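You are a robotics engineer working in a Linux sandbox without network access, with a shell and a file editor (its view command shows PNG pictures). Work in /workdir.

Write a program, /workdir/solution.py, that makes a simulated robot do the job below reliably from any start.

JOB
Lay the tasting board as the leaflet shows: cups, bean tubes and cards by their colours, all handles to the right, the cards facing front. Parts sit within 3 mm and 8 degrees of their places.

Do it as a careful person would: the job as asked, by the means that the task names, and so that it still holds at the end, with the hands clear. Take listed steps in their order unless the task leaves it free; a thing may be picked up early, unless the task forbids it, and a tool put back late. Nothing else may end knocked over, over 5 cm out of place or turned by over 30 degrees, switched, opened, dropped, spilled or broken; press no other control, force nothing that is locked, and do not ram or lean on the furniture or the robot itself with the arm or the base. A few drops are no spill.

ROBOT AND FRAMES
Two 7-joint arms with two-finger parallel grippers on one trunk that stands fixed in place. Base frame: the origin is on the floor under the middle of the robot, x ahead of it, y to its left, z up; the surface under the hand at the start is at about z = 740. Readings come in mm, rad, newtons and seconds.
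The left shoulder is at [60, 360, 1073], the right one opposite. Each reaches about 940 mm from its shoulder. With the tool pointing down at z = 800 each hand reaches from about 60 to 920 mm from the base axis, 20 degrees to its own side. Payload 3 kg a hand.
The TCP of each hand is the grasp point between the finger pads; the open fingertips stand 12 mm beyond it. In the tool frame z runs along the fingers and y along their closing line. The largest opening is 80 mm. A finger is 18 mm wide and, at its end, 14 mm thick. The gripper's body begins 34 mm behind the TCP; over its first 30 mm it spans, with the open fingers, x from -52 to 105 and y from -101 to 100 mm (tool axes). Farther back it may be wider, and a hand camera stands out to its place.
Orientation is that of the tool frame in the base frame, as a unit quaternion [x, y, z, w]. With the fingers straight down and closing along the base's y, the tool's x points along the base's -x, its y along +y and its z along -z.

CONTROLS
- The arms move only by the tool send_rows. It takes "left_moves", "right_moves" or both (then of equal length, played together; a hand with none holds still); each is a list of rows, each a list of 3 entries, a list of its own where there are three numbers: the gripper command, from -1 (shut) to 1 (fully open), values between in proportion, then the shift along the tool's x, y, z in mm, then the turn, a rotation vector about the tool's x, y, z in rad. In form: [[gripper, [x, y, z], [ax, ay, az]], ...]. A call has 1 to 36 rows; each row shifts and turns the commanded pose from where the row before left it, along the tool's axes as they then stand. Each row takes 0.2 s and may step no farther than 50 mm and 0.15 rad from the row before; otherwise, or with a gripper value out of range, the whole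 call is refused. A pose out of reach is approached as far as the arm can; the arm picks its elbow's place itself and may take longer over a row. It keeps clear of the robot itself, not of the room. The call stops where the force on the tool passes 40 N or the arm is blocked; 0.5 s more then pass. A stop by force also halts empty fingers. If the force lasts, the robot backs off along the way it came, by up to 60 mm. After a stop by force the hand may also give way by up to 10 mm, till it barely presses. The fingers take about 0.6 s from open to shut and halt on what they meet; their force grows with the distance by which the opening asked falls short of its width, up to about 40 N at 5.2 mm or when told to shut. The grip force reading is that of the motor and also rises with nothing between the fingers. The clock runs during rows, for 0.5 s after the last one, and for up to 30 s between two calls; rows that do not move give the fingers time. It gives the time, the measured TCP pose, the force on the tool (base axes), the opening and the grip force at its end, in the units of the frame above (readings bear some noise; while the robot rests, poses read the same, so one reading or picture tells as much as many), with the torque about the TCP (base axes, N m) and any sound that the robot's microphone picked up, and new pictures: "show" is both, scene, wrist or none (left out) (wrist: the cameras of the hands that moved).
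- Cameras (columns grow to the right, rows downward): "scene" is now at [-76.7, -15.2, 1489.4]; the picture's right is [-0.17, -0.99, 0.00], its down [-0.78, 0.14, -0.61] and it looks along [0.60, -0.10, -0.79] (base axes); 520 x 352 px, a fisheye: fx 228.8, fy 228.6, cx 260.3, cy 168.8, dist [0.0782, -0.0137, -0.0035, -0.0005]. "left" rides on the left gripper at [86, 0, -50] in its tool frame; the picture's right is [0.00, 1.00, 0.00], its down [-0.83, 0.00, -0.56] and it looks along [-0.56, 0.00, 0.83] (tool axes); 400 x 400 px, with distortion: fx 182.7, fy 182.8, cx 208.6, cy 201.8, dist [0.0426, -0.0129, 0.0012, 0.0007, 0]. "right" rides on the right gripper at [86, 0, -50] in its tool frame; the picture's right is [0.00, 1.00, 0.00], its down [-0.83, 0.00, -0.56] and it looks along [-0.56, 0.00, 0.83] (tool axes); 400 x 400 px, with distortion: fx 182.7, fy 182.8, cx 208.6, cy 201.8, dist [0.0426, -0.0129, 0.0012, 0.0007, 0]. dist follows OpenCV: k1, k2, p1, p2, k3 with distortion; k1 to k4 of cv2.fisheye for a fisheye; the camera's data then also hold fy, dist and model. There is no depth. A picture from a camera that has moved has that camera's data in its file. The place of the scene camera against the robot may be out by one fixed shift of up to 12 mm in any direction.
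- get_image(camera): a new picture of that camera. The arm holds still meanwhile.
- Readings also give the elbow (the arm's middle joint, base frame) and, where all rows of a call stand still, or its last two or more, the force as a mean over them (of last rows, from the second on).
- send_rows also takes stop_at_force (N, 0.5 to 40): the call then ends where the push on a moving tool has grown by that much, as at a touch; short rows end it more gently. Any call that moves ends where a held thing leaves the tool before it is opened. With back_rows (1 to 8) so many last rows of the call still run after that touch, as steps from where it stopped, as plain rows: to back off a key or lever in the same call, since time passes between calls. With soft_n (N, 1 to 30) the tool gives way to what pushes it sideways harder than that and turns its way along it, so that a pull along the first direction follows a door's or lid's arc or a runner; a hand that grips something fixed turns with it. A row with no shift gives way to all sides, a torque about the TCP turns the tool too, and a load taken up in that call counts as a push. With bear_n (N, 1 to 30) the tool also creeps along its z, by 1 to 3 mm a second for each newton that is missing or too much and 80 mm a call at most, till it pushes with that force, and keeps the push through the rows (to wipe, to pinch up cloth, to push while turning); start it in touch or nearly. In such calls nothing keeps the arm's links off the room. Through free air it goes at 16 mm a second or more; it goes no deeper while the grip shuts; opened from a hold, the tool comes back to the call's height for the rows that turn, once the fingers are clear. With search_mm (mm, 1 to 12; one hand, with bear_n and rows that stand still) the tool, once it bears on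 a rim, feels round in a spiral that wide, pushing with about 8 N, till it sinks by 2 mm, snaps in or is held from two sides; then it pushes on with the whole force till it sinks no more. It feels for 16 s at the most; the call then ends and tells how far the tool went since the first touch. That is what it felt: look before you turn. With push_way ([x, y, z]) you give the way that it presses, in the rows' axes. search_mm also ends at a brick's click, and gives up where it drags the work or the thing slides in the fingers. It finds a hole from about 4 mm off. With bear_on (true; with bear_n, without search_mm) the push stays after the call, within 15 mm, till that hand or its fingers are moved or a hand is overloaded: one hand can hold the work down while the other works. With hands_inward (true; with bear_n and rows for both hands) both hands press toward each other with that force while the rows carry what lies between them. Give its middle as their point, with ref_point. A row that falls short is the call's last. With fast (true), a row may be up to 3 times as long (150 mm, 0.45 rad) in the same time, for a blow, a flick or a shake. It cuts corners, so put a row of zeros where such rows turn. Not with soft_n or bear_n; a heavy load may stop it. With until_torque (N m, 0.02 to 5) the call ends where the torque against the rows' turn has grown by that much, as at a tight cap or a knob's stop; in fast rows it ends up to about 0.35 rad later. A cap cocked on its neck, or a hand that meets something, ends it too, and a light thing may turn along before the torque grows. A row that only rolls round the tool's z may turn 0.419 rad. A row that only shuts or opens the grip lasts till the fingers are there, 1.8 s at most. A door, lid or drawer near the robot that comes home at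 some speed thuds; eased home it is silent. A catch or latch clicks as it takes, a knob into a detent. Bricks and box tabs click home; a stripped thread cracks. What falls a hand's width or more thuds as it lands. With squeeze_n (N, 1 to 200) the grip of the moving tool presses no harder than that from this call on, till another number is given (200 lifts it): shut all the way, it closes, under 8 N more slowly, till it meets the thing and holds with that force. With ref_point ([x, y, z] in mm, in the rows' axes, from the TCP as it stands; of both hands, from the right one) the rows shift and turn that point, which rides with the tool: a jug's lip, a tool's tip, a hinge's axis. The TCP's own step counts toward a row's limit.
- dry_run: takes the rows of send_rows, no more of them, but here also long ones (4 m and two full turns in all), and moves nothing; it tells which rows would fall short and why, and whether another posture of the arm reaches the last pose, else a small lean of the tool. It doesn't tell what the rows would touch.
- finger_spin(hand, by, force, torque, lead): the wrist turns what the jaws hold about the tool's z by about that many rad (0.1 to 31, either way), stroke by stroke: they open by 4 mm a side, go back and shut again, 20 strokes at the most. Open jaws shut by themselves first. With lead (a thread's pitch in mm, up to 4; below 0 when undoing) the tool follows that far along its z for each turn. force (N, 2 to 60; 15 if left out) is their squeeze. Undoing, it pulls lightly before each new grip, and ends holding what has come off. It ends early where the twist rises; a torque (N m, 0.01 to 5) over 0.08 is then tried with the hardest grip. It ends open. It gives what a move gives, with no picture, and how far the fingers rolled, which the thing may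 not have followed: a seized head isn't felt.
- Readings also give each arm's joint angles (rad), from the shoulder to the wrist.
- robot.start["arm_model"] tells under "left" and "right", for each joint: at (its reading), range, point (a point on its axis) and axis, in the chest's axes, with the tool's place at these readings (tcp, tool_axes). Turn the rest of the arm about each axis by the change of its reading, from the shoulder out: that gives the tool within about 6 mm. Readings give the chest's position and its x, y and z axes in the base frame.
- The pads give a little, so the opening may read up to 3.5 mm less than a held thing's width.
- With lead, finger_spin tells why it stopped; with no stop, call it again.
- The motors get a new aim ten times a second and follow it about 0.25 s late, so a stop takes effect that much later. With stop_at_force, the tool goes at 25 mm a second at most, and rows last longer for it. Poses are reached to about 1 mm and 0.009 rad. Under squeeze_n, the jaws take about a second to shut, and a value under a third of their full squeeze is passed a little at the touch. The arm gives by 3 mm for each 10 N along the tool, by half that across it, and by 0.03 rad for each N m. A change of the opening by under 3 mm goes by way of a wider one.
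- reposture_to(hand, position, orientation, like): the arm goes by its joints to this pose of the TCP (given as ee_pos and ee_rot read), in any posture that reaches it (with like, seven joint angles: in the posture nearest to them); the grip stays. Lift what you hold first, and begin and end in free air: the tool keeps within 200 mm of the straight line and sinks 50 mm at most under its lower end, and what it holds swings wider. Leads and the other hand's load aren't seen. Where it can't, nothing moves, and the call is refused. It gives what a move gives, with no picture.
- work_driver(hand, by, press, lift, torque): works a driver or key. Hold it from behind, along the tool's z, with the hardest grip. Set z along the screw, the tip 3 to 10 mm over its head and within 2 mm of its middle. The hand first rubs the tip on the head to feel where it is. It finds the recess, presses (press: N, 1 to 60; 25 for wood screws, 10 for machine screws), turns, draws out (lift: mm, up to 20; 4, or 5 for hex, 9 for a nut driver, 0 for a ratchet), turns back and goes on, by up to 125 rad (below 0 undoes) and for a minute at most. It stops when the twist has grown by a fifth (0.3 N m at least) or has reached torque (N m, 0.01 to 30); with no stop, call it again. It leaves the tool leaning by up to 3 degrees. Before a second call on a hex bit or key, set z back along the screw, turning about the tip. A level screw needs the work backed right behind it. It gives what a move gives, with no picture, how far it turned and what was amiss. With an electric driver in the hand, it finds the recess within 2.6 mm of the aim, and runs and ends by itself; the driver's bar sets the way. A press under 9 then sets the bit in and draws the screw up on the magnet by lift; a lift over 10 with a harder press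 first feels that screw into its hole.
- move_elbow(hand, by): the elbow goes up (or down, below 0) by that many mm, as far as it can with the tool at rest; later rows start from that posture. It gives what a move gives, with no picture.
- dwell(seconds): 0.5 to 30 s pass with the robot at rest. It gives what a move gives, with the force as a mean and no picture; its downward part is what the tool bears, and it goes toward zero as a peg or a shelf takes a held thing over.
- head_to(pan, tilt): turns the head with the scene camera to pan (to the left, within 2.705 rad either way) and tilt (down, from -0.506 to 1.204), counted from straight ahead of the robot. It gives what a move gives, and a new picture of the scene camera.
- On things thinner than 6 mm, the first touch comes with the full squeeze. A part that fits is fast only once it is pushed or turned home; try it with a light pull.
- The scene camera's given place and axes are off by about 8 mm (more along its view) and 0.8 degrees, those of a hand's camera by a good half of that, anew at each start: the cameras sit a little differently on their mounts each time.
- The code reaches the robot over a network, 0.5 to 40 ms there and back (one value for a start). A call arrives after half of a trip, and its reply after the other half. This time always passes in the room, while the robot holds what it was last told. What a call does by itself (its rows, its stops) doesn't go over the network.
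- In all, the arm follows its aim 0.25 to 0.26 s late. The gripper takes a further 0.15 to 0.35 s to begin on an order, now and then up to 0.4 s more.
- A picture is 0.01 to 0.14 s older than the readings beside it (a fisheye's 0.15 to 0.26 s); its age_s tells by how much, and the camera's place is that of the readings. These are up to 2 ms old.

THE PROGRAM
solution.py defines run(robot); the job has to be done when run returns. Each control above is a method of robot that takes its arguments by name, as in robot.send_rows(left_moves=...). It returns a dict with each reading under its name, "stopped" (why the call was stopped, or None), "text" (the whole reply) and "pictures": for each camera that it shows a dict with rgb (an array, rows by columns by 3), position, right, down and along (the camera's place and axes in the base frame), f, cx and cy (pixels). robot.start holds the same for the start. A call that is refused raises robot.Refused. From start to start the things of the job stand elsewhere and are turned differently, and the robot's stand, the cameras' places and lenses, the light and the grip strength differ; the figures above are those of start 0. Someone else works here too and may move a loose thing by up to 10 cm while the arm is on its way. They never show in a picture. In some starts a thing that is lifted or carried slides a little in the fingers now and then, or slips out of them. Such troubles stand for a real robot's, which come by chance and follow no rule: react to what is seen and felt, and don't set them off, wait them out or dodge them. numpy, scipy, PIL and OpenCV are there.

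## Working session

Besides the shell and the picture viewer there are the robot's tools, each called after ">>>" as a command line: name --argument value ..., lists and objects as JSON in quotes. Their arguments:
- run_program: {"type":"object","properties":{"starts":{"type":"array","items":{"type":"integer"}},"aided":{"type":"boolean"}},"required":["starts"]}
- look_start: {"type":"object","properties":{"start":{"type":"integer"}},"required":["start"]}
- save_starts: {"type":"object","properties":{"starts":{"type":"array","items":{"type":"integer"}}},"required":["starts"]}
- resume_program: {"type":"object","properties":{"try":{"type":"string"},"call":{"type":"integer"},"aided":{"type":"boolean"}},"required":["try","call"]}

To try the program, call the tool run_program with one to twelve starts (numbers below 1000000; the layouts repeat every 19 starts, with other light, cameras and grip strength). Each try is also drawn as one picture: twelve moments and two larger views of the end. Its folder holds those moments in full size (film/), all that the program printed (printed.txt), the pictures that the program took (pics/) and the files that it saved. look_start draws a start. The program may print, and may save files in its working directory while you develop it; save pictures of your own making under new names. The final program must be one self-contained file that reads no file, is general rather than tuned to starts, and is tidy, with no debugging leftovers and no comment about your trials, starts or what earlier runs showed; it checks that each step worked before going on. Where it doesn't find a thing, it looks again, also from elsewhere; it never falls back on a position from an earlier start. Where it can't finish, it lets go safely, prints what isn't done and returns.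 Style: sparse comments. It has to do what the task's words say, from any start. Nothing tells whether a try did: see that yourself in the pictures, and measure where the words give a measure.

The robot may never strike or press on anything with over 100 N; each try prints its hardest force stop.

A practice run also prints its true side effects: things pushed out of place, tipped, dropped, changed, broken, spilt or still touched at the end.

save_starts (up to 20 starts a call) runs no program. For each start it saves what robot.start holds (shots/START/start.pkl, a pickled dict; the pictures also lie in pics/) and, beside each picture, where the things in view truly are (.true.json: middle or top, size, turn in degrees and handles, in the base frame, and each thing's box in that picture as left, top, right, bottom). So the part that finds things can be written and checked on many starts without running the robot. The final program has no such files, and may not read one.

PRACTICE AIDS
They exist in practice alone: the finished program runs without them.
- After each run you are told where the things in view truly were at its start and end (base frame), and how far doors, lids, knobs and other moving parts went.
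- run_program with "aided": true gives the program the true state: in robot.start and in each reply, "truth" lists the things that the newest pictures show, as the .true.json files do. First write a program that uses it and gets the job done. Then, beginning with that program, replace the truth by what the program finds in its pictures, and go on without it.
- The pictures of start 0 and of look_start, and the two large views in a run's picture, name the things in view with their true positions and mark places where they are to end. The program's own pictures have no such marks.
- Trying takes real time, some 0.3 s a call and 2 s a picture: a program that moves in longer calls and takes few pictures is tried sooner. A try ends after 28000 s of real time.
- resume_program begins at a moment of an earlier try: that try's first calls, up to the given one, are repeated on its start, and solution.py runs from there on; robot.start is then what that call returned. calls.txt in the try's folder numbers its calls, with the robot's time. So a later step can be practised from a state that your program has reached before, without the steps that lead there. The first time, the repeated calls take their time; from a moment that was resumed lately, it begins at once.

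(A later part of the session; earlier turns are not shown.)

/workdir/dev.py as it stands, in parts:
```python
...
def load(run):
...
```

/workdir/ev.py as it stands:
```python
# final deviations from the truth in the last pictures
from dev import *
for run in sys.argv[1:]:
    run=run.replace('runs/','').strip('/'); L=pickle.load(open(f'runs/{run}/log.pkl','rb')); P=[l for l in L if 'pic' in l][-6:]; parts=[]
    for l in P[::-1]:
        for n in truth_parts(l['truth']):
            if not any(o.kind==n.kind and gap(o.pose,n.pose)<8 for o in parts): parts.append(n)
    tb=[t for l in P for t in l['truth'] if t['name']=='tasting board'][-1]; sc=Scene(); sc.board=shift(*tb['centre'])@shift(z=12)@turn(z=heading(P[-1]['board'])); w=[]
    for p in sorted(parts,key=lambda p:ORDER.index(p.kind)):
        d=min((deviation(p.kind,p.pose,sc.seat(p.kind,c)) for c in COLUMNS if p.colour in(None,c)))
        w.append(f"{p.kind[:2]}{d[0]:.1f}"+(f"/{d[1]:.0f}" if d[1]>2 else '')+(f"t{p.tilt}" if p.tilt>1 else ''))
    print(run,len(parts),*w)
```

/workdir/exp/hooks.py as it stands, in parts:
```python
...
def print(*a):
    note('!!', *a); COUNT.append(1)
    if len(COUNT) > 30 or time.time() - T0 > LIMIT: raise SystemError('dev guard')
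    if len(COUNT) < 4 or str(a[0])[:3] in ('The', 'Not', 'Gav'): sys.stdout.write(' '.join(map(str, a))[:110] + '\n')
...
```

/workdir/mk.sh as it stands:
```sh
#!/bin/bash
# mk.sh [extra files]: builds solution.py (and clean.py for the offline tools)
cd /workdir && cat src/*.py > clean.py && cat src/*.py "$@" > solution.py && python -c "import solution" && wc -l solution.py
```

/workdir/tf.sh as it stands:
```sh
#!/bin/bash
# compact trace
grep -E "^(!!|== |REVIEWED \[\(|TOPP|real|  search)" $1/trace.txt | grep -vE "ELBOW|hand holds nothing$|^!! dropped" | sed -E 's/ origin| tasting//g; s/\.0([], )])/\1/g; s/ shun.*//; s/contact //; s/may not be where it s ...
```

```bash
cd /workdir && ls runs/041_start95 runs/041_start95/film runs/041_start95/pics | head -40; ls runs/041_start95/pics | tail -4; tail -3 runs/041_start95/calls.txt; cat replay.py | head -40
```

```text
runs/041_start95:
calls.txt
film
film.png
pics
printed.txt
solution.py

runs/041_start95/film:
00_0s.png
01_42s.png
02_88s.png
03_125s.png
04_199s.png
05_279s.png
06_387s.png
07_531s.png
08_728s.png
09_851s.png
10_1000s.png
11_1163s.png

runs/041_start95/pics:
000_left.json
000_left.png
000_right.json
000_right.png
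000_scene.json
000_scene.png
009_left.json
009_left.png
012_left.json
012_left.png
015_left.json
015_left.png
018_left.json
018_left.png
022_left.json
022_left.png
025_left.json
838_right.json
838_right.png
840_right.json
840_right.png
785 1158.4 s send_rows
786 1161.0 s send_rows
787 1163.3 s send_rows
# replays the survey of a run from its saved pictures: job=replay(run)
from dev import *
import json
from PIL import Image
MOUNT=shift(*CAMERA_AT); MOUNT[:3,:3]=np.stack([[0,1,0],[-CAMERA_AXIS[2],0,CAMERA_AXIS[0]],CAMERA_AXIS],1)
def shots(run):
    for f in sorted(glob.glob(f'runs/{run}/pics/*.json'),key=lambda f:int(f.split('/')[-1].split('_')[0])):
        n,hand=f.split('/')[-1][:-5].split('_')
        if int(n)==0: continue
        p=json.load(open(f)); p['rgb']=np.array(Image.open(f[:-5]+'.png').convert('RGB'))
        G=shift(*p['position']); G[:3,:3]=Rotation.from_matrix(np.stack([p['right'],p['down'],p['along']],1)).as_matrix()
        yield dict(n=int(n),hand=hand,pic=p,tool=G@inv(MOUNT),width=80)
def replay(run):
    job=Job.__new__(Job); job.arms=[FakeArm(n) for n in SIDE]; job.scene=Scene(); job.planner=Planner(job.scene,job.arms)
    for a in job.arms: a.white=None
    S_=shots(run); job.views=[]
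    def pictures(arm,vps):
        out=[]
        for vp in vps:
            l=next(S_); arm.l=l; assert l['hand']==arm.name; out.append(View(l['pic'],arm))
        job.views+=out; return out
    job.pictures=pictures; job.take_stock=lambda v,r: None; job.survey(); job.rest=S_; del job.take_stock; return job
if __name__=='__main__':
    job=replay(sys.argv[1]); sc=job.scene
    for p in sc.parts: say(str(p),None if p.pose is None else p.pose[:3,3],None if p.pose is None else lean(p.pose))
    pickle.dump(sc,open('scene.pkl','wb'))
```

View /workdir/runs/041_start95/film.png

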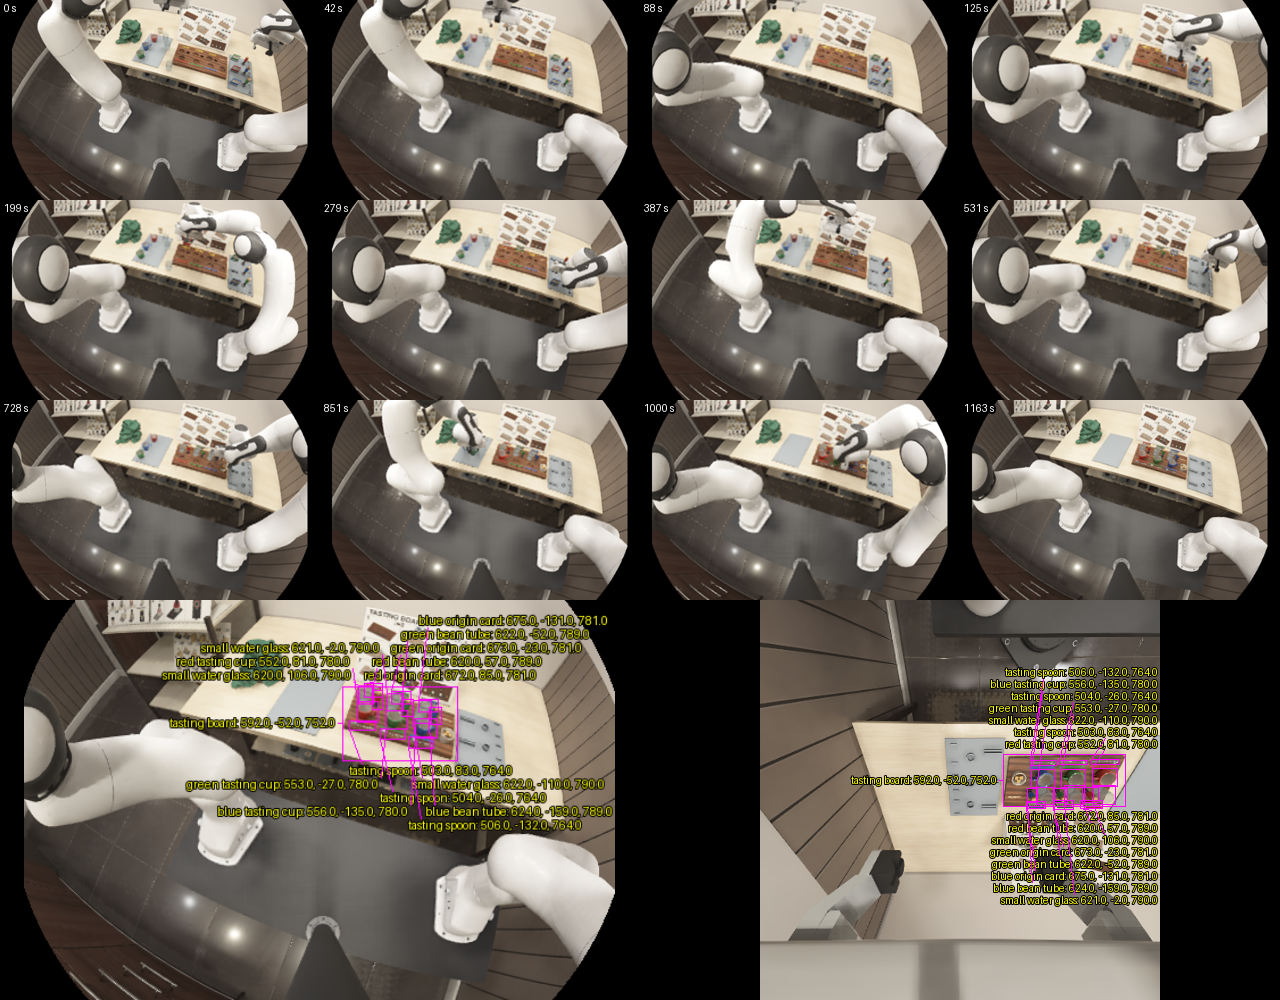

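```bash
cd /workdir && export OMP_NUM_THREADS=1 && cat > chk.py <<'E'
# rows: start | board x y yaw | 15 x (x y [yaw]) in the reply's order
import sys,numpy as np
COL=(-136,-28,80); SE=[('card',0,82),('tube',28,30),('glass',-22,30),('cup',3.5,-38),('spoon',0,-87)]
for line in sys.stdin:
    if not line.strip(): continue
    n,b,*P=[np.array(p.split(),float) for p in line.split(',')]; best=None
    for dy in np.linspace(-.5,.5,11):
        a=np.radians(b[2]+dy); R=np.array([[np.cos(a),np.sin(a)],[-np.sin(a),np.cos(a)]]); out=[]
        for i,p in enumerate(P):
            k,x,y=SE[i%5]; q=R@(p[:2]-b[:2]); cols=COL if k in('glass','spoon') else [COL[i//5]]
            out.append((k,min(np.hypot(q[0]-c-x,q[1]-y) for c in cols),abs((p[2]-b[2]-dy+180)%360-180) if len(p)>2 else 0))
        s=sum(o[1]**2 for o in out)
        if best is None or s<best[0]: best=s,out
    print(int(n[0]),len(P),*[f"{k} {max(o[1] for o in best[1] if o[0]==k):.1f}/{max(o[2] for o in best[1] if o[0]==k):.0f}" for k,_,_ in SE])
E
python chk.py <<'E'
95,592 -52 -89,672 85 -89,620 57,620 106,552 81 -90,503 83 -90,673 -23 -89,622 -52,622 -110,553 -27 -90,504 -26 -89,675 -131 -89,624 -159,621 -2,556 -135 -85,506 -132 -90
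96,556 25 -91,639 159 -91,588 133,586 75,520 158 -90,468 54 -91,638 52 -90,585 25,588 182,518 50 -96,471 162 -91,636 -56 -91,585 -84,586 -34,517 -58 -91,468 -54 -91
97,469 -44 -91,554 90 -91,501 63,498 -102,433 90 -92,385 94 -91,551 -16 -91,499 -45,502 113,432 -18 -91,384 -14 -92,549 -124 -91,497 -153,501 5,430 -126 -91,381 -124 -91
98,591 111 -93,679 242 -93,627 217,624 159,560 245 -92,505 143 -92,674 135 -93,622 109,628 267,554 137 -92,511 251 -92,669 27 -93,616 1,619 50,550 29 -93,501 36 -91
99,458 -84 -90,539 52 -90,487 24,486 75,419 49 -89,370 52 -90,540 -55 -90,489 -83,488 -141,419 -59 -90,371 -56 -89,541 -163 -90,489 -191,487 -34,421 -167 -90,372 -164 -91
100,529 24 -91,612 159 -91,561 132,559 -34,492 158 -91,443 161 -91,611 51 -91,559 24,559 73,492 49 -91,442 54 -91,610 -57 -91,558 -84,561 181,490 -59 -91,442 -54 -91
101,660 -38 -86,732 103 -86,683 73,694 -94,613 93 -86,564 92 -85,740 -5 -86,689 -35,686 15,620 -15 -86,571 -15 -86,746 -113 -86,696 -143,679 121,627 -123 -86,578 -124 -87
102,653 21 -93,741 153 -92,687 129,681 -38,621 156 -92,567 52 -93,736 46 -92,682 20,690 177,616 48 -93,571 162 -92,730 -63 -93,677 -88,685 70,611 -60 -92,562 -55 -92
E
cat > endm.py <<'E'
# endm.py runs...: the last close views of each run, for the dish and the cards' labels
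import sys,glob,numpy as np,cv2
rows=[]
for r in sys.argv[1:]:
    F=sorted([f for f in glob.glob(r+'/pics/*.png') if 'scene' not in f],key=lambda f:int(f.split('/')[-1].split('_')[0]))[-6:]
    ims=[cv2.imread(f) for f in F]; import json
    ys=[json.load(open(f[:-4]+'.json'))['position'] for f in F]; o=np.argsort([-p[1]-0.3*p[0] for p in ys])
    im=np.hstack([cv2.resize(ims[i][40:330,30:380],None,fx=1.1,fy=1.1,interpolation=cv2.INTER_CUBIC) for i in (o[1],o[-1])]); cv2.putText(im,r.split('start')[1],(4,20),0,.7,(255,255,0),2); rows.append(im)
if len(rows)%2: rows.append(rows[0]*0)
cv2.imwrite('v/m.png',np.vstack([np.hstack(rows[i:i+2]) for i in range(0,len(rows),2)]))
E
python endm.py runs/041_start{95,96,97,98,99,100,101,102}
```

```text
95 15 card 0.6/0 tube 0.8/0 glass 0.9/0 cup 1.3/4 spoon 1.2/1
96 15 card 1.2/1 tube 1.1/0 glass 1.0/0 cup 0.4/5 spoon 1.3/0
97 15 card 1.7/0 tube 0.5/0 glass 1.1/0 cup 1.0/1 spoon 1.8/1
98 15 card 1.0/0 tube 1.2/0 glass 1.8/0 cup 1.1/1 spoon 1.0/2
99 15 card 0.7/0 tube 1.2/0 glass 1.0/0 cup 1.1/0 spoon 0.8/2
100 15 card 0.4/0 tube 0.9/0 glass 0.9/0 cup 1.2/0 spoon 1.4/0
101 15 card 1.1/0 tube 1.4/0 glass 1.4/0 cup 1.3/0 spoon 0.8/1
102 15 card 1.3/1 tube 1.7/0 glass 0.7/0 cup 0.9/1 spoon 1.7/1
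```

View /workdir/v/m.png

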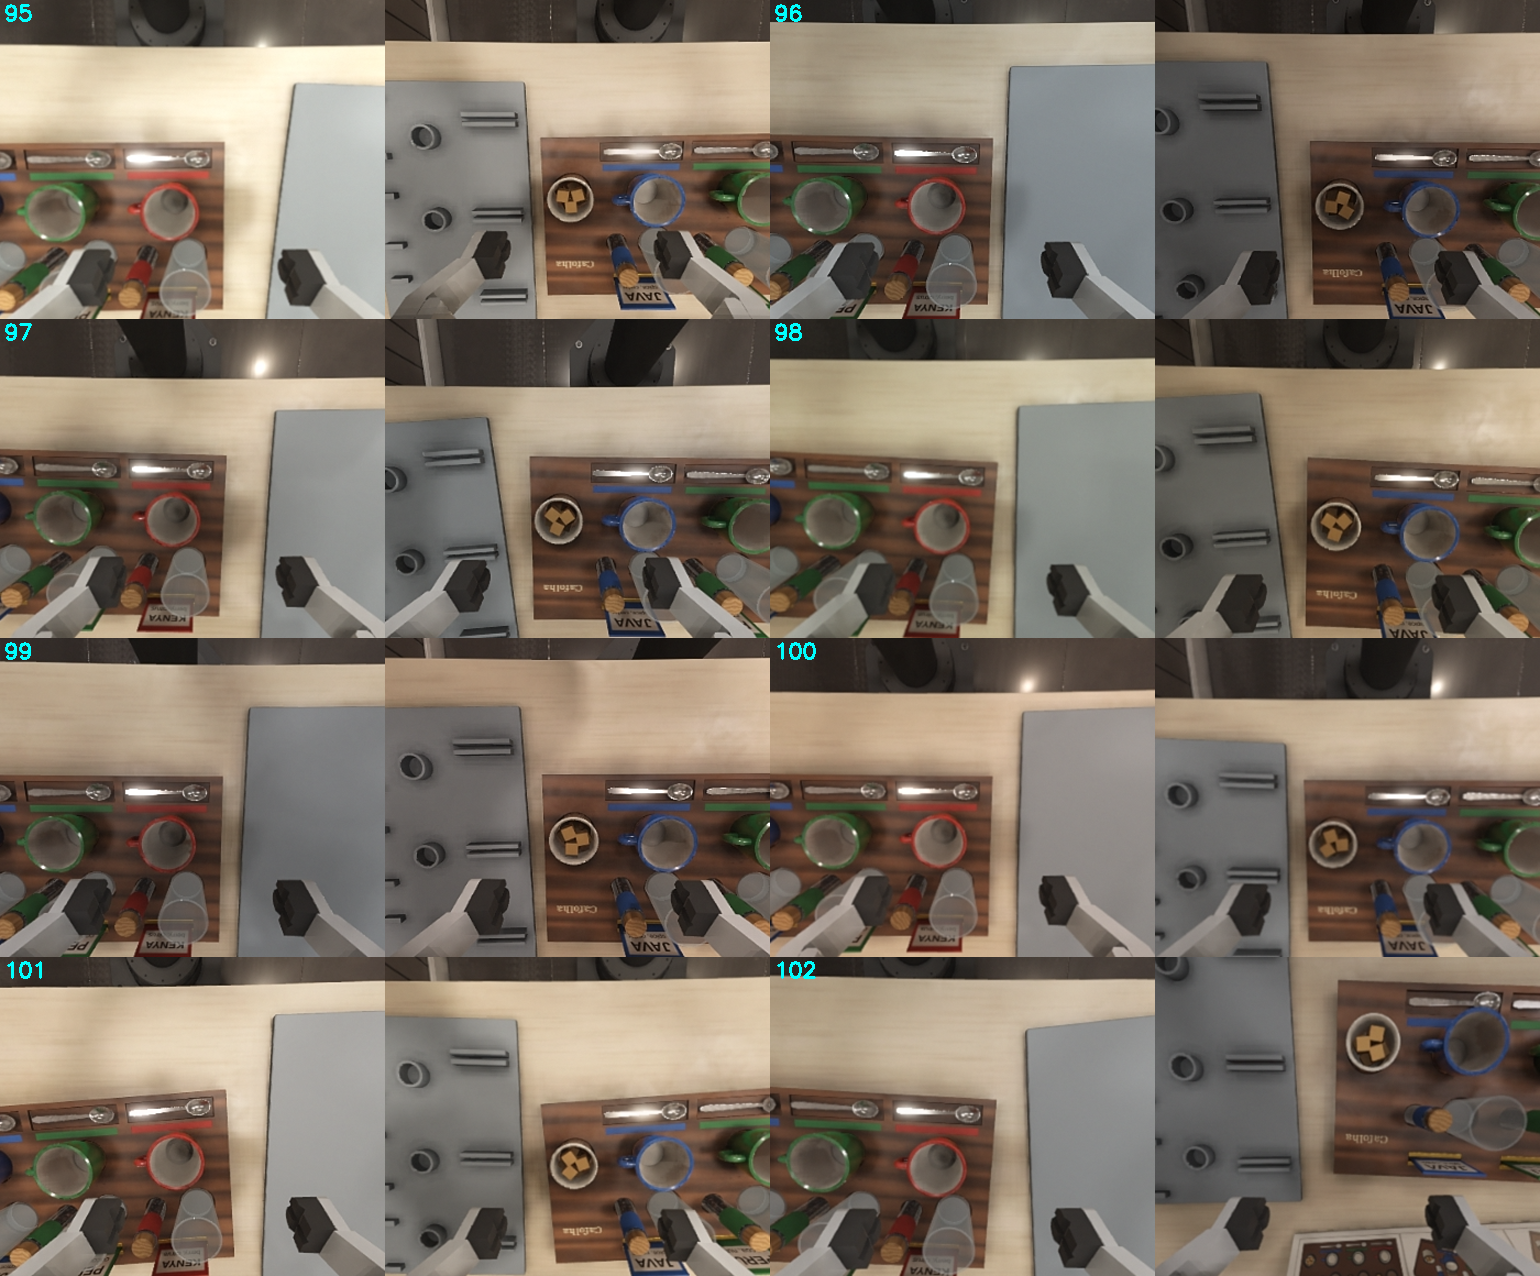

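```bash
cd /workdir && for s in 96 97 98 99 100 101 102; do rm -rf runs/041_start$s/pics; done; ./mk.sh exp/hooks.py
```

```text
2017 solution.py
```

>>> run_program --starts '[95,103,104,105,106,107,108,109]' --aided true

```text
start 95: the program ran to its end; ended at 979 s after 607 calls; force stops 0; side effects: none; picture: runs/042_start95/film.png
truly, at the start (base frame, mm): tasting board middle [592.0, -52.0, 752.0], turned -89.0 degrees; red origin card middle [590.0, -316.0, 779.0], turned -90.0 degrees; red bean tube middle [700.0, -395.0, 791.0], turned -90.0 degrees; small water glass middle [622.0, 220.0, 784.0], turned 174.0 degrees; red tasting cup middle [683.0, 354.0, 774.0], turned 35.0 degrees; tasting spoon middle [477.0, -454.0, 759.0], turned 0.0 degrees; green origin card middle [710.0, -316.0, 779.0], turned -90.0 degrees; green bean tube middle [490.0, -395.0, 791.0], turned -90.0 degrees; small water glass middle [698.0, 260.0, 784.0], turned -35.0 degrees; green tasting cup middle [471.0, 371.0, 774.0], turned -108.0 degrees; tasting spoon middle [595.0, -454.0, 759.0], turned 0.0 degrees; blue origin card middle [470.0, -316.0, 779.0], turned -90.0 degrees; blue bean tube middle [595.0, -395.0, 791.0], turned -90.0 degrees; small water glass middle [436.0, 152.0, 776.0], turned -162.0 degrees; blue tasting cup middle [570.0, 368.0, 774.0], turned -58.0 degrees; tasting spoon middle [713.0, -454.0, 759.0], turned 0.0 degrees
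truly, at the end (base frame, mm): tasting board middle [592.0, -52.0, 752.0], turned -89.0 degrees; red origin card middle [671.0, 85.0, 781.0], turned -89.0 degrees; red bean tube middle [619.0, 57.0, 789.0], turned -44.0 degrees; small water glass middle [620.0, 107.0, 790.0], turned 161.0 degrees; red tasting cup middle [552.0, 81.0, 780.0], turned -90.0 degrees; tasting spoon middle [502.0, 83.0, 764.0], turned -89.0 degrees; green origin card middle [674.0, -23.0, 781.0], turned -89.0 degrees; green bean tube middle [622.0, -51.0, 789.0], turned -59.0 degrees; small water glass middle [623.0, -110.0, 790.0], turned -65.0 degrees; green tasting cup middle [553.0, -27.0, 780.0], turned -88.0 degrees; tasting spoon middle [504.0, -26.0, 764.0], turned -89.0 degrees; blue origin card middle [674.0, -131.0, 781.0], turned -89.0 degrees; blue bean tube middle [623.0, -160.0, 789.0], turned -74.0 degrees; small water glass middle [621.0, -2.0, 790.0], turned 78.0 degrees; blue tasting cup middle [555.0, -135.0, 780.0], turned -89.0 degrees; tasting spoon middle [506.0, -133.0, 764.0], turned -89.0 degrees
the left hand holds nothing
the left arm stopped: stopped in row 14 (left hand): the held thing left the tool; the commanded pose is now t
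the right hand holds nothing
The board is laid.

start 103: the program ran to its end; ended at 1123 s after 748 calls; force stops 0; side effects: none; picture: runs/042_start103/film.png
truly, at the start (base frame, mm): tasting board middle [494.0, -56.0, 752.0], turned -90.0 degrees; red origin card middle [490.0, -316.0, 779.0], turned -90.0 degrees; red bean tube middle [580.0, -412.0, 791.0], turned -126.0 degrees; small water glass middle [408.0, 230.0, 784.0], turned -35.0 degrees; red tasting cup middle [546.0, 353.0, 774.0], turned -68.0 degrees; tasting spoon middle [377.0, -454.0, 759.0], turned 0.0 degrees; green origin card middle [610.0, -316.0, 779.0], turned -90.0 degrees; green bean tube middle [390.0, -395.0, 791.0], turned -90.0 degrees; small water glass middle [337.0, -90.0, 776.0], turned 173.0 degrees; green tasting cup middle [357.0, 344.0, 774.0], turned -103.0 degrees; tasting spoon middle [495.0, -454.0, 759.0], turned 0.0 degrees; blue origin card middle [370.0, -316.0, 779.0], turned -90.0 degrees; blue bean tube middle [495.0, -395.0, 791.0], turned -90.0 degrees; small water glass middle [719.0, 216.0, 776.0], turned -127.0 degrees; blue tasting cup middle [456.0, 350.0, 774.0], turned -53.0 degrees; tasting spoon middle [613.0, -454.0, 759.0], turned 0.0 degrees
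truly, at the end (base frame, mm): tasting board middle [494.0, -56.0, 752.0], turned -90.0 degrees; red origin card middle [576.0, 81.0, 781.0], turned -90.0 degrees; red bean tube middle [524.0, 52.0, 789.0], turned -81.0 degrees; small water glass middle [524.0, 102.0, 790.0], turned -49.0 degrees; red tasting cup middle [456.0, 78.0, 780.0], turned -90.0 degrees; tasting spoon middle [407.0, 80.0, 764.0], turned -90.0 degrees; green origin card middle [576.0, -28.0, 781.0], turned -90.0 degrees; green bean tube middle [523.0, -55.0, 789.0], turned -45.0 degrees; small water glass middle [525.0, -6.0, 790.0], turned 174.0 degrees; green tasting cup middle [456.0, -30.0, 780.0], turned -90.0 degrees; tasting spoon middle [408.0, -28.0, 764.0], turned -91.0 degrees; blue origin card middle [576.0, -136.0, 781.0], turned -90.0 degrees; blue bean tube middle [524.0, -164.0, 789.0], turned -60.0 degrees; small water glass middle [524.0, -114.0, 790.0], turned -158.0 degrees; blue tasting cup middle [456.0, -138.0, 780.0], turned -90.0 degrees; tasting spoon middle [407.0, -136.0, 764.0], turned -90.0 degrees
the dish may not be where it should be
the dish may not be where it should be
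the spoon may not be where it should be
The board is laid.

start 104: the program ran to its end; ended at 961 s after 631 calls; force stops 0; side effects: none; picture: runs/042_start104/film.png
truly, at the start (base frame, mm): tasting board middle [481.0, -7.0, 752.0], turned -90.0 degrees; red origin card middle [490.0, -266.0, 779.0], turned -90.0 degrees; red bean tube middle [600.0, -345.0, 791.0], turned -90.0 degrees; small water glass middle [309.0, 294.0, 784.0], turned 57.0 degrees; red tasting cup middle [534.0, 402.0, 774.0], turned -70.0 degrees; tasting spoon middle [377.0, -404.0, 759.0], turned 0.0 degrees; green origin card middle [610.0, -266.0, 779.0], turned -90.0 degrees; green bean tube middle [390.0, -345.0, 791.0], turned -90.0 degrees; small water glass middle [318.0, 146.0, 776.0], turned -6.0 degrees; green tasting cup middle [345.0, 403.0, 774.0], turned -105.0 degrees; tasting spoon middle [495.0, -404.0, 759.0], turned 0.0 degrees; blue origin card middle [370.0, -266.0, 779.0], turned -90.0 degrees; blue bean tube middle [495.0, -345.0, 791.0], turned -90.0 degrees; small water glass middle [694.0, 282.0, 776.0], turned -170.0 degrees; blue tasting cup middle [444.0, 403.0, 774.0], turned -55.0 degrees; tasting spoon middle [613.0, -404.0, 759.0], turned 0.0 degrees
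truly, at the end (base frame, mm): tasting board middle [481.0, -7.0, 752.0], turned -90.0 degrees; red origin card middle [562.0, 129.0, 781.0], turned -90.0 degrees; red bean tube middle [510.0, 101.0, 789.0], turned -45.0 degrees; small water glass middle [511.0, -64.0, 790.0], turned 12.0 degrees; red tasting cup middle [442.0, 126.0, 780.0], turned -90.0 degrees; tasting spoon middle [394.0, 129.0, 764.0], turned -90.0 degrees; green origin card middle [562.0, 21.0, 781.0], turned -90.0 degrees; green bean tube middle [511.0, -8.0, 789.0], turned -60.0 degrees; small water glass middle [510.0, 151.0, 790.0], turned 9.0 degrees; green tasting cup middle [443.0, 18.0, 780.0], turned -90.0 degrees; tasting spoon middle [394.0, 22.0, 764.0], turned -90.0 degrees; blue origin card middle [563.0, -87.0, 781.0], turned -90.0 degrees; blue bean tube middle [511.0, -115.0, 789.0], turned -60.0 degrees; small water glass middle [510.0, 43.0, 790.0], turned 160.0 degrees; blue tasting cup middle [443.0, -90.0, 780.0], turned -90.0 degrees; tasting spoon middle [395.0, -86.0, 764.0], turned -89.0 degrees
the blue card may not be where it should be
the left hand holds nothing
the left arm stopped: stopped in row 9 (left hand): the held thing left the tool; the commanded pose is now th
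The board is laid.

start 105: the program ran to its end; ended at 1995 s after 1258 calls; force stops 1, the hardest at 40 N; side effects: none; picture: runs/042_start105/film.png
truly, at the start (base frame, mm): tasting board middle [610.0, -40.0, 752.0], turned -90.0 degrees; red origin card middle [600.0, -322.0, 779.0], turned -89.0 degrees; red bean tube middle [711.0, -398.0, 791.0], turned -89.0 degrees; small water glass middle [485.0, 207.0, 784.0], turned 15.0 degrees; red tasting cup middle [660.0, 337.0, 774.0], turned -73.0 degrees; tasting spoon middle [490.0, -463.0, 759.0], turned 1.0 degrees; green origin card middle [720.0, -319.0, 779.0], turned -89.0 degrees; green bean tube middle [501.0, -403.0, 791.0], turned -89.0 degrees; small water glass middle [427.0, -9.0, 776.0], turned 26.0 degrees; green tasting cup middle [471.0, 347.0, 774.0], turned -108.0 degrees; tasting spoon middle [608.0, -460.0, 759.0], turned 1.0 degrees; blue origin card middle [480.0, -325.0, 779.0], turned -89.0 degrees; blue bean tube middle [606.0, -401.0, 791.0], turned -89.0 degrees; small water glass middle [631.0, 236.0, 784.0], turned -93.0 degrees; blue tasting cup middle [570.0, 343.0, 774.0], turned -58.0 degrees; tasting spoon middle [726.0, -457.0, 759.0], turned 1.0 degrees
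truly, at the end (base frame, mm): tasting board middle [610.0, -40.0, 752.0], turned -90.0 degrees; red origin card middle [692.0, 95.0, 781.0], turned -90.0 degrees; red bean tube middle [640.0, 67.0, 789.0], turned -43.0 degrees; small water glass middle [452.0, 220.0, 769.0], turned 49.0 degrees; red tasting cup middle [572.0, 93.0, 780.0], turned -89.0 degrees; tasting spoon middle [523.0, 96.0, 764.0], turned -90.0 degrees; green origin card middle [692.0, -11.0, 781.0], turned -90.0 degrees; green bean tube middle [640.0, -40.0, 789.0], turned -58.0 degrees; small water glass middle [640.0, 10.0, 790.0], turned 41.0 degrees; green tasting cup middle [572.0, -15.0, 780.0], turned -90.0 degrees; tasting spoon middle [523.0, -12.0, 764.0], turned -90.0 degrees; blue origin card middle [692.0, -121.0, 781.0], turned -90.0 degrees; blue bean tube middle [640.0, -149.0, 789.0], turned -58.0 degrees; small water glass middle [639.0, 117.0, 790.0], turned -108.0 degrees; blue tasting cup middle [572.0, -123.0, 780.0], turned -90.0 degrees; tasting spoon middle [523.0, -119.0, 764.0], turned -90.0 degrees
the right hand holds nothing
the green card may not be where it should be
the glass does not go down
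Not done: glass of the blue column

start 106: the program ran to its end; ended at 882 s after 564 calls; force stops 0; side effects: none; picture: runs/042_start106/film.png
truly, at the start (base frame, mm): tasting board middle [664.0, -95.0, 752.0], turned -91.0 degrees; red origin card middle [630.0, -361.0, 779.0], turned -92.0 degrees; red bean tube middle [738.0, -443.0, 791.0], turned -92.0 degrees; small water glass middle [534.0, 392.0, 776.0], turned 161.0 degrees; red tasting cup middle [709.0, 282.0, 774.0], turned -69.0 degrees; tasting spoon middle [513.0, -496.0, 759.0], turned -2.0 degrees; green origin card middle [750.0, -364.0, 779.0], turned -92.0 degrees; green bean tube middle [528.0, -437.0, 791.0], turned -92.0 degrees; small water glass middle [812.0, 211.0, 784.0], turned 39.0 degrees; green tasting cup middle [520.0, 277.0, 774.0], turned -104.0 degrees; tasting spoon middle [631.0, -499.0, 759.0], turned -2.0 degrees; blue origin card middle [510.0, -358.0, 779.0], turned -92.0 degrees; blue bean tube middle [633.0, -440.0, 791.0], turned -92.0 degrees; small water glass middle [722.0, 154.0, 784.0], turned -8.0 degrees; blue tasting cup middle [619.0, 281.0, 774.0], turned -54.0 degrees; tasting spoon middle [749.0, -502.0, 759.0], turned -2.0 degrees
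truly, at the end (base frame, mm): tasting board middle [664.0, -95.0, 752.0], turned -91.0 degrees; red origin card middle [749.0, 40.0, 781.0], turned -91.0 degrees; red bean tube middle [697.0, 13.0, 789.0], turned -48.0 degrees; small water glass middle [693.0, -154.0, 790.0], turned 116.0 degrees; red tasting cup middle [629.0, 39.0, 780.0], turned -91.0 degrees; tasting spoon middle [579.0, 43.0, 764.0], turned -91.0 degrees; green origin card middle [746.0, -68.0, 781.0], turned -91.0 degrees; green bean tube middle [695.0, -95.0, 789.0], turned -63.0 degrees; small water glass middle [696.0, -45.0, 790.0], turned 7.0 degrees; green tasting cup middle [627.0, -69.0, 780.0], turned -91.0 degrees; tasting spoon middle [578.0, -66.0, 764.0], turned -92.0 degrees; blue origin card middle [744.0, -176.0, 781.0], turned -91.0 degrees; blue bean tube middle [693.0, -204.0, 789.0], turned -63.0 degrees; small water glass middle [697.0, 62.0, 790.0], turned -23.0 degrees; blue tasting cup middle [624.0, -177.0, 780.0], turned -91.0 degrees; tasting spoon middle [574.0, -173.0, 764.0], turned -90.0 degrees
The board is laid.

start 107: the program ran to its end; ended at 924 s after 600 calls; force stops 0; side effects: none; picture: runs/042_start107/film.png
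truly, at the start (base frame, mm): tasting board middle [513.0, 4.0, 752.0], turned -84.0 degrees; red origin card middle [528.0, -272.0, 779.0], turned -87.0 degrees; red bean tube middle [642.0, -345.0, 791.0], turned -87.0 degrees; small water glass middle [788.0, 359.0, 762.0], turned -83.0 degrees; red tasting cup middle [610.0, 394.0, 774.0], turned -70.0 degrees; tasting spoon middle [422.0, -416.0, 759.0], turned 3.0 degrees; green origin card middle [648.0, -266.0, 779.0], turned -87.0 degrees; green bean tube middle [432.0, -356.0, 791.0], turned -87.0 degrees; small water glass middle [470.0, 581.0, 776.0], turned -165.0 degrees; green tasting cup middle [421.0, 394.0, 774.0], turned -105.0 degrees; tasting spoon middle [540.0, -410.0, 759.0], turned 3.0 degrees; blue origin card middle [408.0, -278.0, 779.0], turned -87.0 degrees; blue bean tube middle [537.0, -351.0, 791.0], turned -87.0 degrees; small water glass middle [610.0, 286.0, 784.0], turned -74.0 degrees; blue tasting cup middle [520.0, 395.0, 774.0], turned -55.0 degrees; tasting spoon middle [658.0, -403.0, 759.0], turned 3.0 degrees
truly, at the end (base frame, mm): tasting board middle [513.0, 4.0, 752.0], turned -84.0 degrees; red origin card middle [581.0, 147.0, 781.0], turned -84.0 degrees; red bean tube middle [531.0, 115.0, 789.0], turned -36.0 degrees; small water glass middle [548.0, -50.0, 790.0], turned -163.0 degrees; red tasting cup middle [462.0, 133.0, 780.0], turned -85.0 degrees; tasting spoon middle [413.0, 130.0, 764.0], turned -84.0 degrees; green origin card middle [591.0, 40.0, 781.0], turned -84.0 degrees; green bean tube middle [543.0, 8.0, 789.0], turned -51.0 degrees; small water glass middle [538.0, 56.0, 790.0], turned 141.0 degrees; green tasting cup middle [472.0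, 25.0, 780.0], turned -85.0 degrees; tasting spoon middle [423.0, 24.0, 764.0], turned -83.0 degrees; blue origin card middle [602.0, -67.0, 781.0], turned -84.0 degrees; blue bean tube middle [553.0, -100.0, 789.0], turned -67.0 degrees; small water glass middle [527.0, 165.0, 790.0], turned -98.0 degrees; blue tasting cup middle [483.0, -82.0, 780.0], turned -85.0 degrees; tasting spoon middle [433.0, -83.0, 764.0], turned -84.0 degrees
the glass may not be where it should be
The board is laid.

start 108: the program ran to its end; ended at 869 s after 542 calls; force stops 0; side effects: none; picture: runs/042_start108/film.png
truly, at the start (base frame, mm): tasting board middle [530.0, 118.0, 752.0], turned 98.0 degrees; red origin card middle [475.0, -164.0, 779.0], turned -93.0 degrees; red bean tube middle [581.0, -248.0, 791.0], turned -93.0 degrees; small water glass middle [334.0, 236.0, 776.0], turned -109.0 degrees; red tasting cup middle [560.0, 494.0, 774.0], turned -70.0 degrees; tasting spoon middle [356.0, -297.0, 759.0], turned -3.0 degrees; green origin card middle [595.0, -169.0, 779.0], turned -93.0 degrees; green bean tube middle [371.0, -238.0, 791.0], turned -93.0 degrees; small water glass middle [719.0, 493.0, 776.0], turned -139.0 degrees; green tasting cup middle [371.0, 494.0, 774.0], turned -105.0 degrees; tasting spoon middle [474.0, -302.0, 759.0], turned -3.0 degrees; blue origin card middle [355.0, -159.0, 779.0], turned -93.0 degrees; blue bean tube middle [476.0, -243.0, 791.0], turned -93.0 degrees; small water glass middle [343.0, 76.0, 776.0], turned 118.0 degrees; blue tasting cup middle [470.0, 495.0, 774.0], turned -55.0 degrees; tasting spoon middle [591.0, -307.0, 759.0], turned -3.0 degrees
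truly, at the end (base frame, mm): tasting board middle [530.0, 118.0, 752.0], turned 98.0 degrees; red origin card middle [467.0, -28.0, 781.0], turned 97.0 degrees; red bean tube middle [515.0, 7.0, 789.0], turned -70.0 degrees; small water glass middle [507.0, 65.0, 790.0], turned -116.0 degrees; red tasting cup middle [586.0, -9.0, 780.0], turned 98.0 degrees; tasting spoon middle [607.0, 208.0, 764.0], turned 98.0 degrees; green origin card middle [453.0, 80.0, 781.0], turned 98.0 degrees; green bean tube middle [501.0, 115.0, 789.0], turned -70.0 degrees; small water glass middle [492.0, 172.0, 790.0], turned -177.0 degrees; green tasting cup middle [571.0, 98.0, 780.0], turned 98.0 degrees; tasting spoon middle [620.0, 101.0, 764.0], turned 97.0 degrees; blue origin card middle [438.0, 187.0, 781.0], turned 98.0 degrees; blue bean tube middle [486.0, 222.0, 789.0], turned -55.0 degrees; small water glass middle [522.0, -43.0, 790.0], turned 126.0 degrees; blue tasting cup middle [557.0, 206.0, 780.0], turned 98.0 degrees; tasting spoon middle [635.0, -6.0, 764.0], turned 98.0 degrees
the dish may not be where it should be
The board is laid.

start 109: the program ran to its end; ended at 919 s after 608 calls; force stops 0; side effects: none; picture: runs/042_start109/film.png
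truly, at the start (base frame, mm): tasting board middle [610.0, -40.0, 752.0], turned -90.0 degrees; red origin card middle [595.0, -311.0, 779.0], turned -93.0 degrees; red bean tube middle [701.0, -395.0, 791.0], turned -93.0 degrees; small water glass middle [448.0, -132.0, 776.0], turned 161.0 degrees; red tasting cup middle [682.0, 349.0, 774.0], turned -68.0 degrees; tasting spoon middle [475.0, -443.0, 759.0], turned -3.0 degrees; green origin card middle [715.0, -317.0, 779.0], turned -93.0 degrees; green bean tube middle [491.0, -385.0, 791.0], turned -93.0 degrees; small water glass middle [814.0, 217.0, 776.0], turned -65.0 degrees; green tasting cup middle [472.0, 365.0, 774.0], turned 143.0 degrees; tasting spoon middle [593.0, -449.0, 759.0], turned -3.0 degrees; blue origin card middle [475.0, -305.0, 779.0], turned -93.0 degrees; blue bean tube middle [596.0, -390.0, 791.0], turned -93.0 degrees; small water glass middle [444.0, 66.0, 776.0], turned 23.0 degrees; blue tasting cup middle [592.0, 347.0, 774.0], turned -53.0 degrees; tasting spoon middle [711.0, -455.0, 759.0], turned -3.0 degrees
truly, at the end (base frame, mm): tasting board middle [610.0, -40.0, 752.0], turned -90.0 degrees; red origin card middle [691.0, 96.0, 781.0], turned -90.0 degrees; red bean tube middle [640.0, 67.0, 789.0], turned -48.0 degrees; small water glass middle [639.0, -98.0, 790.0], turned 147.0 degrees; red tasting cup middle [572.0, 93.0, 780.0], turned -89.0 degrees; tasting spoon middle [524.0, 97.0, 764.0], turned -90.0 degrees; green origin card middle [692.0, -11.0, 781.0], turned -90.0 degrees; green bean tube middle [639.0, -40.0, 789.0], turned -63.0 degrees; small water glass middle [639.0, 118.0, 790.0], turned -79.0 degrees; green tasting cup middle [572.0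, -15.0, 780.0], turned -90.0 degrees; tasting spoon middle [524.0, -11.0, 764.0], turned -90.0 degrees; blue origin card middle [691.0, -120.0, 781.0], turned -90.0 degrees; blue bean tube middle [640.0, -149.0, 789.0], turned -62.0 degrees; small water glass middle [641.0, 10.0, 790.0], turned 39.0 degrees; blue tasting cup middle [572.0, -123.0, 780.0], turned -90.0 degrees; tasting spoon middle [524.0, -119.0, 764.0], turned -90.0 degrees
the red card may not be where it should be
The board is laid.
```

```bash
cd /workdir && export OMP_NUM_THREADS=1 && rm -rf runs/042_*/pics && python ev.py runs/042_* | cut -c1-200; ./tf.sh runs/042_start105 170 | head -90
```

```text
042_start103 15 ca1.0 ca0.0 ca0.0 tu0.0 tu1.4 tu0.0 gl0.0 gl1.0 gl0.0 cu1.5 cu1.5 cu1.5 sp0.3 sp1.0 sp0.3
042_start104 15 ca0.8 ca1.0 ca0.1 tu0.9 tu1.0 tu0.1 gl1.0 gl0.8 gl0.9 cu1.0 cu0.5 cu0.6 sp0.3 sp1.1 sp1.4
042_start105 15 ca1.2 ca0.9 ca1.1 tu1.1 tu0.1 tu1.1 gl214.7t88 gl0.1 gl1.3 cu0.6 cu0.6 cu0.6 sp0.4 sp0.3 sp1.2
042_start106 15 ca0.7 ca0.8 ca0.7 tu1.1 tu1.2 tu1.2 gl0.5 gl1.2 gl0.4 cu0.9 cu0.9 cu0.9 sp0.8 sp0.8 sp1.5
042_start107 15 ca0.5 ca0.9 ca0.7 tu1.4 tu1.1 tu0.7 gl0.9 gl0.7 gl0.9 cu0.9 cu0.8 cu0.9 sp0.8 sp1.0 sp1.7
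042_start108 15 ca0.4 ca0.8 ca0.6 tu0.4 tu1.2 tu0.9 gl0.5 gl0.8 gl0.9 cu1.1 cu0.8 cu0.5 sp1.6 sp0.8 sp1.1
042_start109 15 ca0.9 ca0.9 ca1.1 tu1.0 tu1.0 tu1.0 gl1.1 gl0.8 gl1.1 cu0.5 cu0.5 cu0.5 sp1.6 sp1.5 sp1.4
042_start95 15 ca0.9 ca0.6 ca1.3 tu1.4 tu0.5 tu0.9 gl0.8 gl0.5 gl0.5 cu1.2 cu1.4 cu1.2 sp1.0 sp0.9 sp0.6
  search red card [(130, 600, -323, 748, 0)] 11 s
  search green card [(129, 720, -319, 748, 0), (38, 545, -27, 764, 0)] 22 s
  search blue card [(104, 479, -326, 748, 0)] 16 s
  search red tube [(94, 711, -399, 748, 0)] 7 s
  search green tube [(106, 502, -404, 748, 0)] 7 s
  search blue tube [(106, 607, -402, 748, 0)] 7 s
  search red cup [(97, 657, 344, 748, 0)] 60 s
  search green cup [(93, 473, 354, 748, 0)] 64 s
  search blue cup [(90, 565, 349, 748, 0)] 57 s
  search dish [(107, 745, 294, 748, 0)] 8 s
  search glass [(87, 427, -11, 740, 0), (81, 485, 205, 748, 0), (73, 631, 235, 748, 0), (39, 565, -166, 774, 87)] 323 s
  search spoon [(138, 491, -464, 756, 0), (129, 608, -461, 756, 0), (114, 726, -458, 756, 0)] 15 s
== plan 116 red card right [0, 0, 56] tilt 15.5 15 cost 2.9 seat [691.7, 95.6, 750.4] 0
== plan 152 green card right [0, 0, 56] tilt 0.9 0 cost 1.9 seat [692, -12.4, 750.4] 0
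!! the green card ?
== plan 191 blue card right [0, 0, 56] tilt 14.9 15 cost 1.5 seat [692.4, -120.4, 750.4] 0
== plan 225 green card right [0, 0, 56] tilt 4.6 0 cost 0 seat [692, -12.4, 750.4] 0
== plan 261 red tube right [0, 0, 64] tilt 0 0 cost 1.8 seat [639.8, 67.5, 746.4] 0
== plan 284 green tube right [0, 0, 64] tilt 0 0 cost 1.3 seat [640.1, -40.5, 746.4] 0
== plan 305 blue tube right [0, 0, 64] tilt 0 0 cost 0.9 seat [640.5, -148.5, 746.4] 0
== plan 336 glass left [0, 0, 56] tilt 0 0 cost 0.4 seat [639.6, 117.5, 754.4] 0
== plan 363 glass left [0, 0, 56] tilt 0 0 cost 0.8 seat [640, 9.5, 754.4] 0
== plan 385 glass left [0, 0, 56] tilt 0 0 cost 1.5 seat [640.3, -98.5, 754.4] 0
  search glass [(44, 422, 238, 768, 87), (40, 582, 86, 774, 87)] 13 s
!! the glass does not go down
  search glass [] 11 s
  search glass [] 40 s
  search glass [(60, 1179, -182, 776, 94), (50, 625, -123, 774, 87)] 30 s
== plan 651 dish left [0, 0, 29] tilt 0 0 cost 2.6 seat [572.3, -204.8, 754.4] 0
== plan 677 red cup left [0, 0, 46] tilt 0 0 cost 1.7 seat [571.9, 101.2, 754.4] 0
== plan 700 green cup left [0, 0, 41] tilt 0 0 cost 2.3 seat [572, -6.8, 754.4] 0
== plan 722 blue cup left [0, 0, 41] tilt 0 0 cost 2 seat [572.2, -114.8, 754.4] 0
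== plan 751 spoon right [37, 0, 2.2] tilt 0 6 cost 5 seat [522.9, 95.1, 761.9] 0
== plan 781 spoon right [37, 0, 2.2] tilt 0 6 cost 4.3 seat [523.1, -12.9, 761.9] 0
== plan 815 spoon right [37, 0, 2.2] tilt 0 6 cost 4 seat [523.2, -120.9, 761.9] 0
!!FORCE 828 send_rows set_fingers take ['stops so far: 1, the hardest at 40 N'] stopped in row 1 (right hand): the force on the tool passed its limit at 40 N (the reading
  search glass [(38, 533, -301, 760, 87)] 12 s
  search glass [] 60 s
  search glass [(61, 1176, -185, 778, 96), (57, 642, -98, 764, 0), (50, 428, 246, 768, 87)] 61 s
== nudge spoon [523.8, -11, 761.9] [-1.8, 0.7, 0] 0.4
  search glass [] 7 s
  search glass [] 12 s
  search glass [] 53 s
  search glass [(68, 642, -98, 763, 0), (63, 1188, -181, 773, 94), (47, 428, 246, 768, 87)] 60 s
  search glass [] 10 s
!! Not done: glass of the blue column
real 2323 rss 372 381
```

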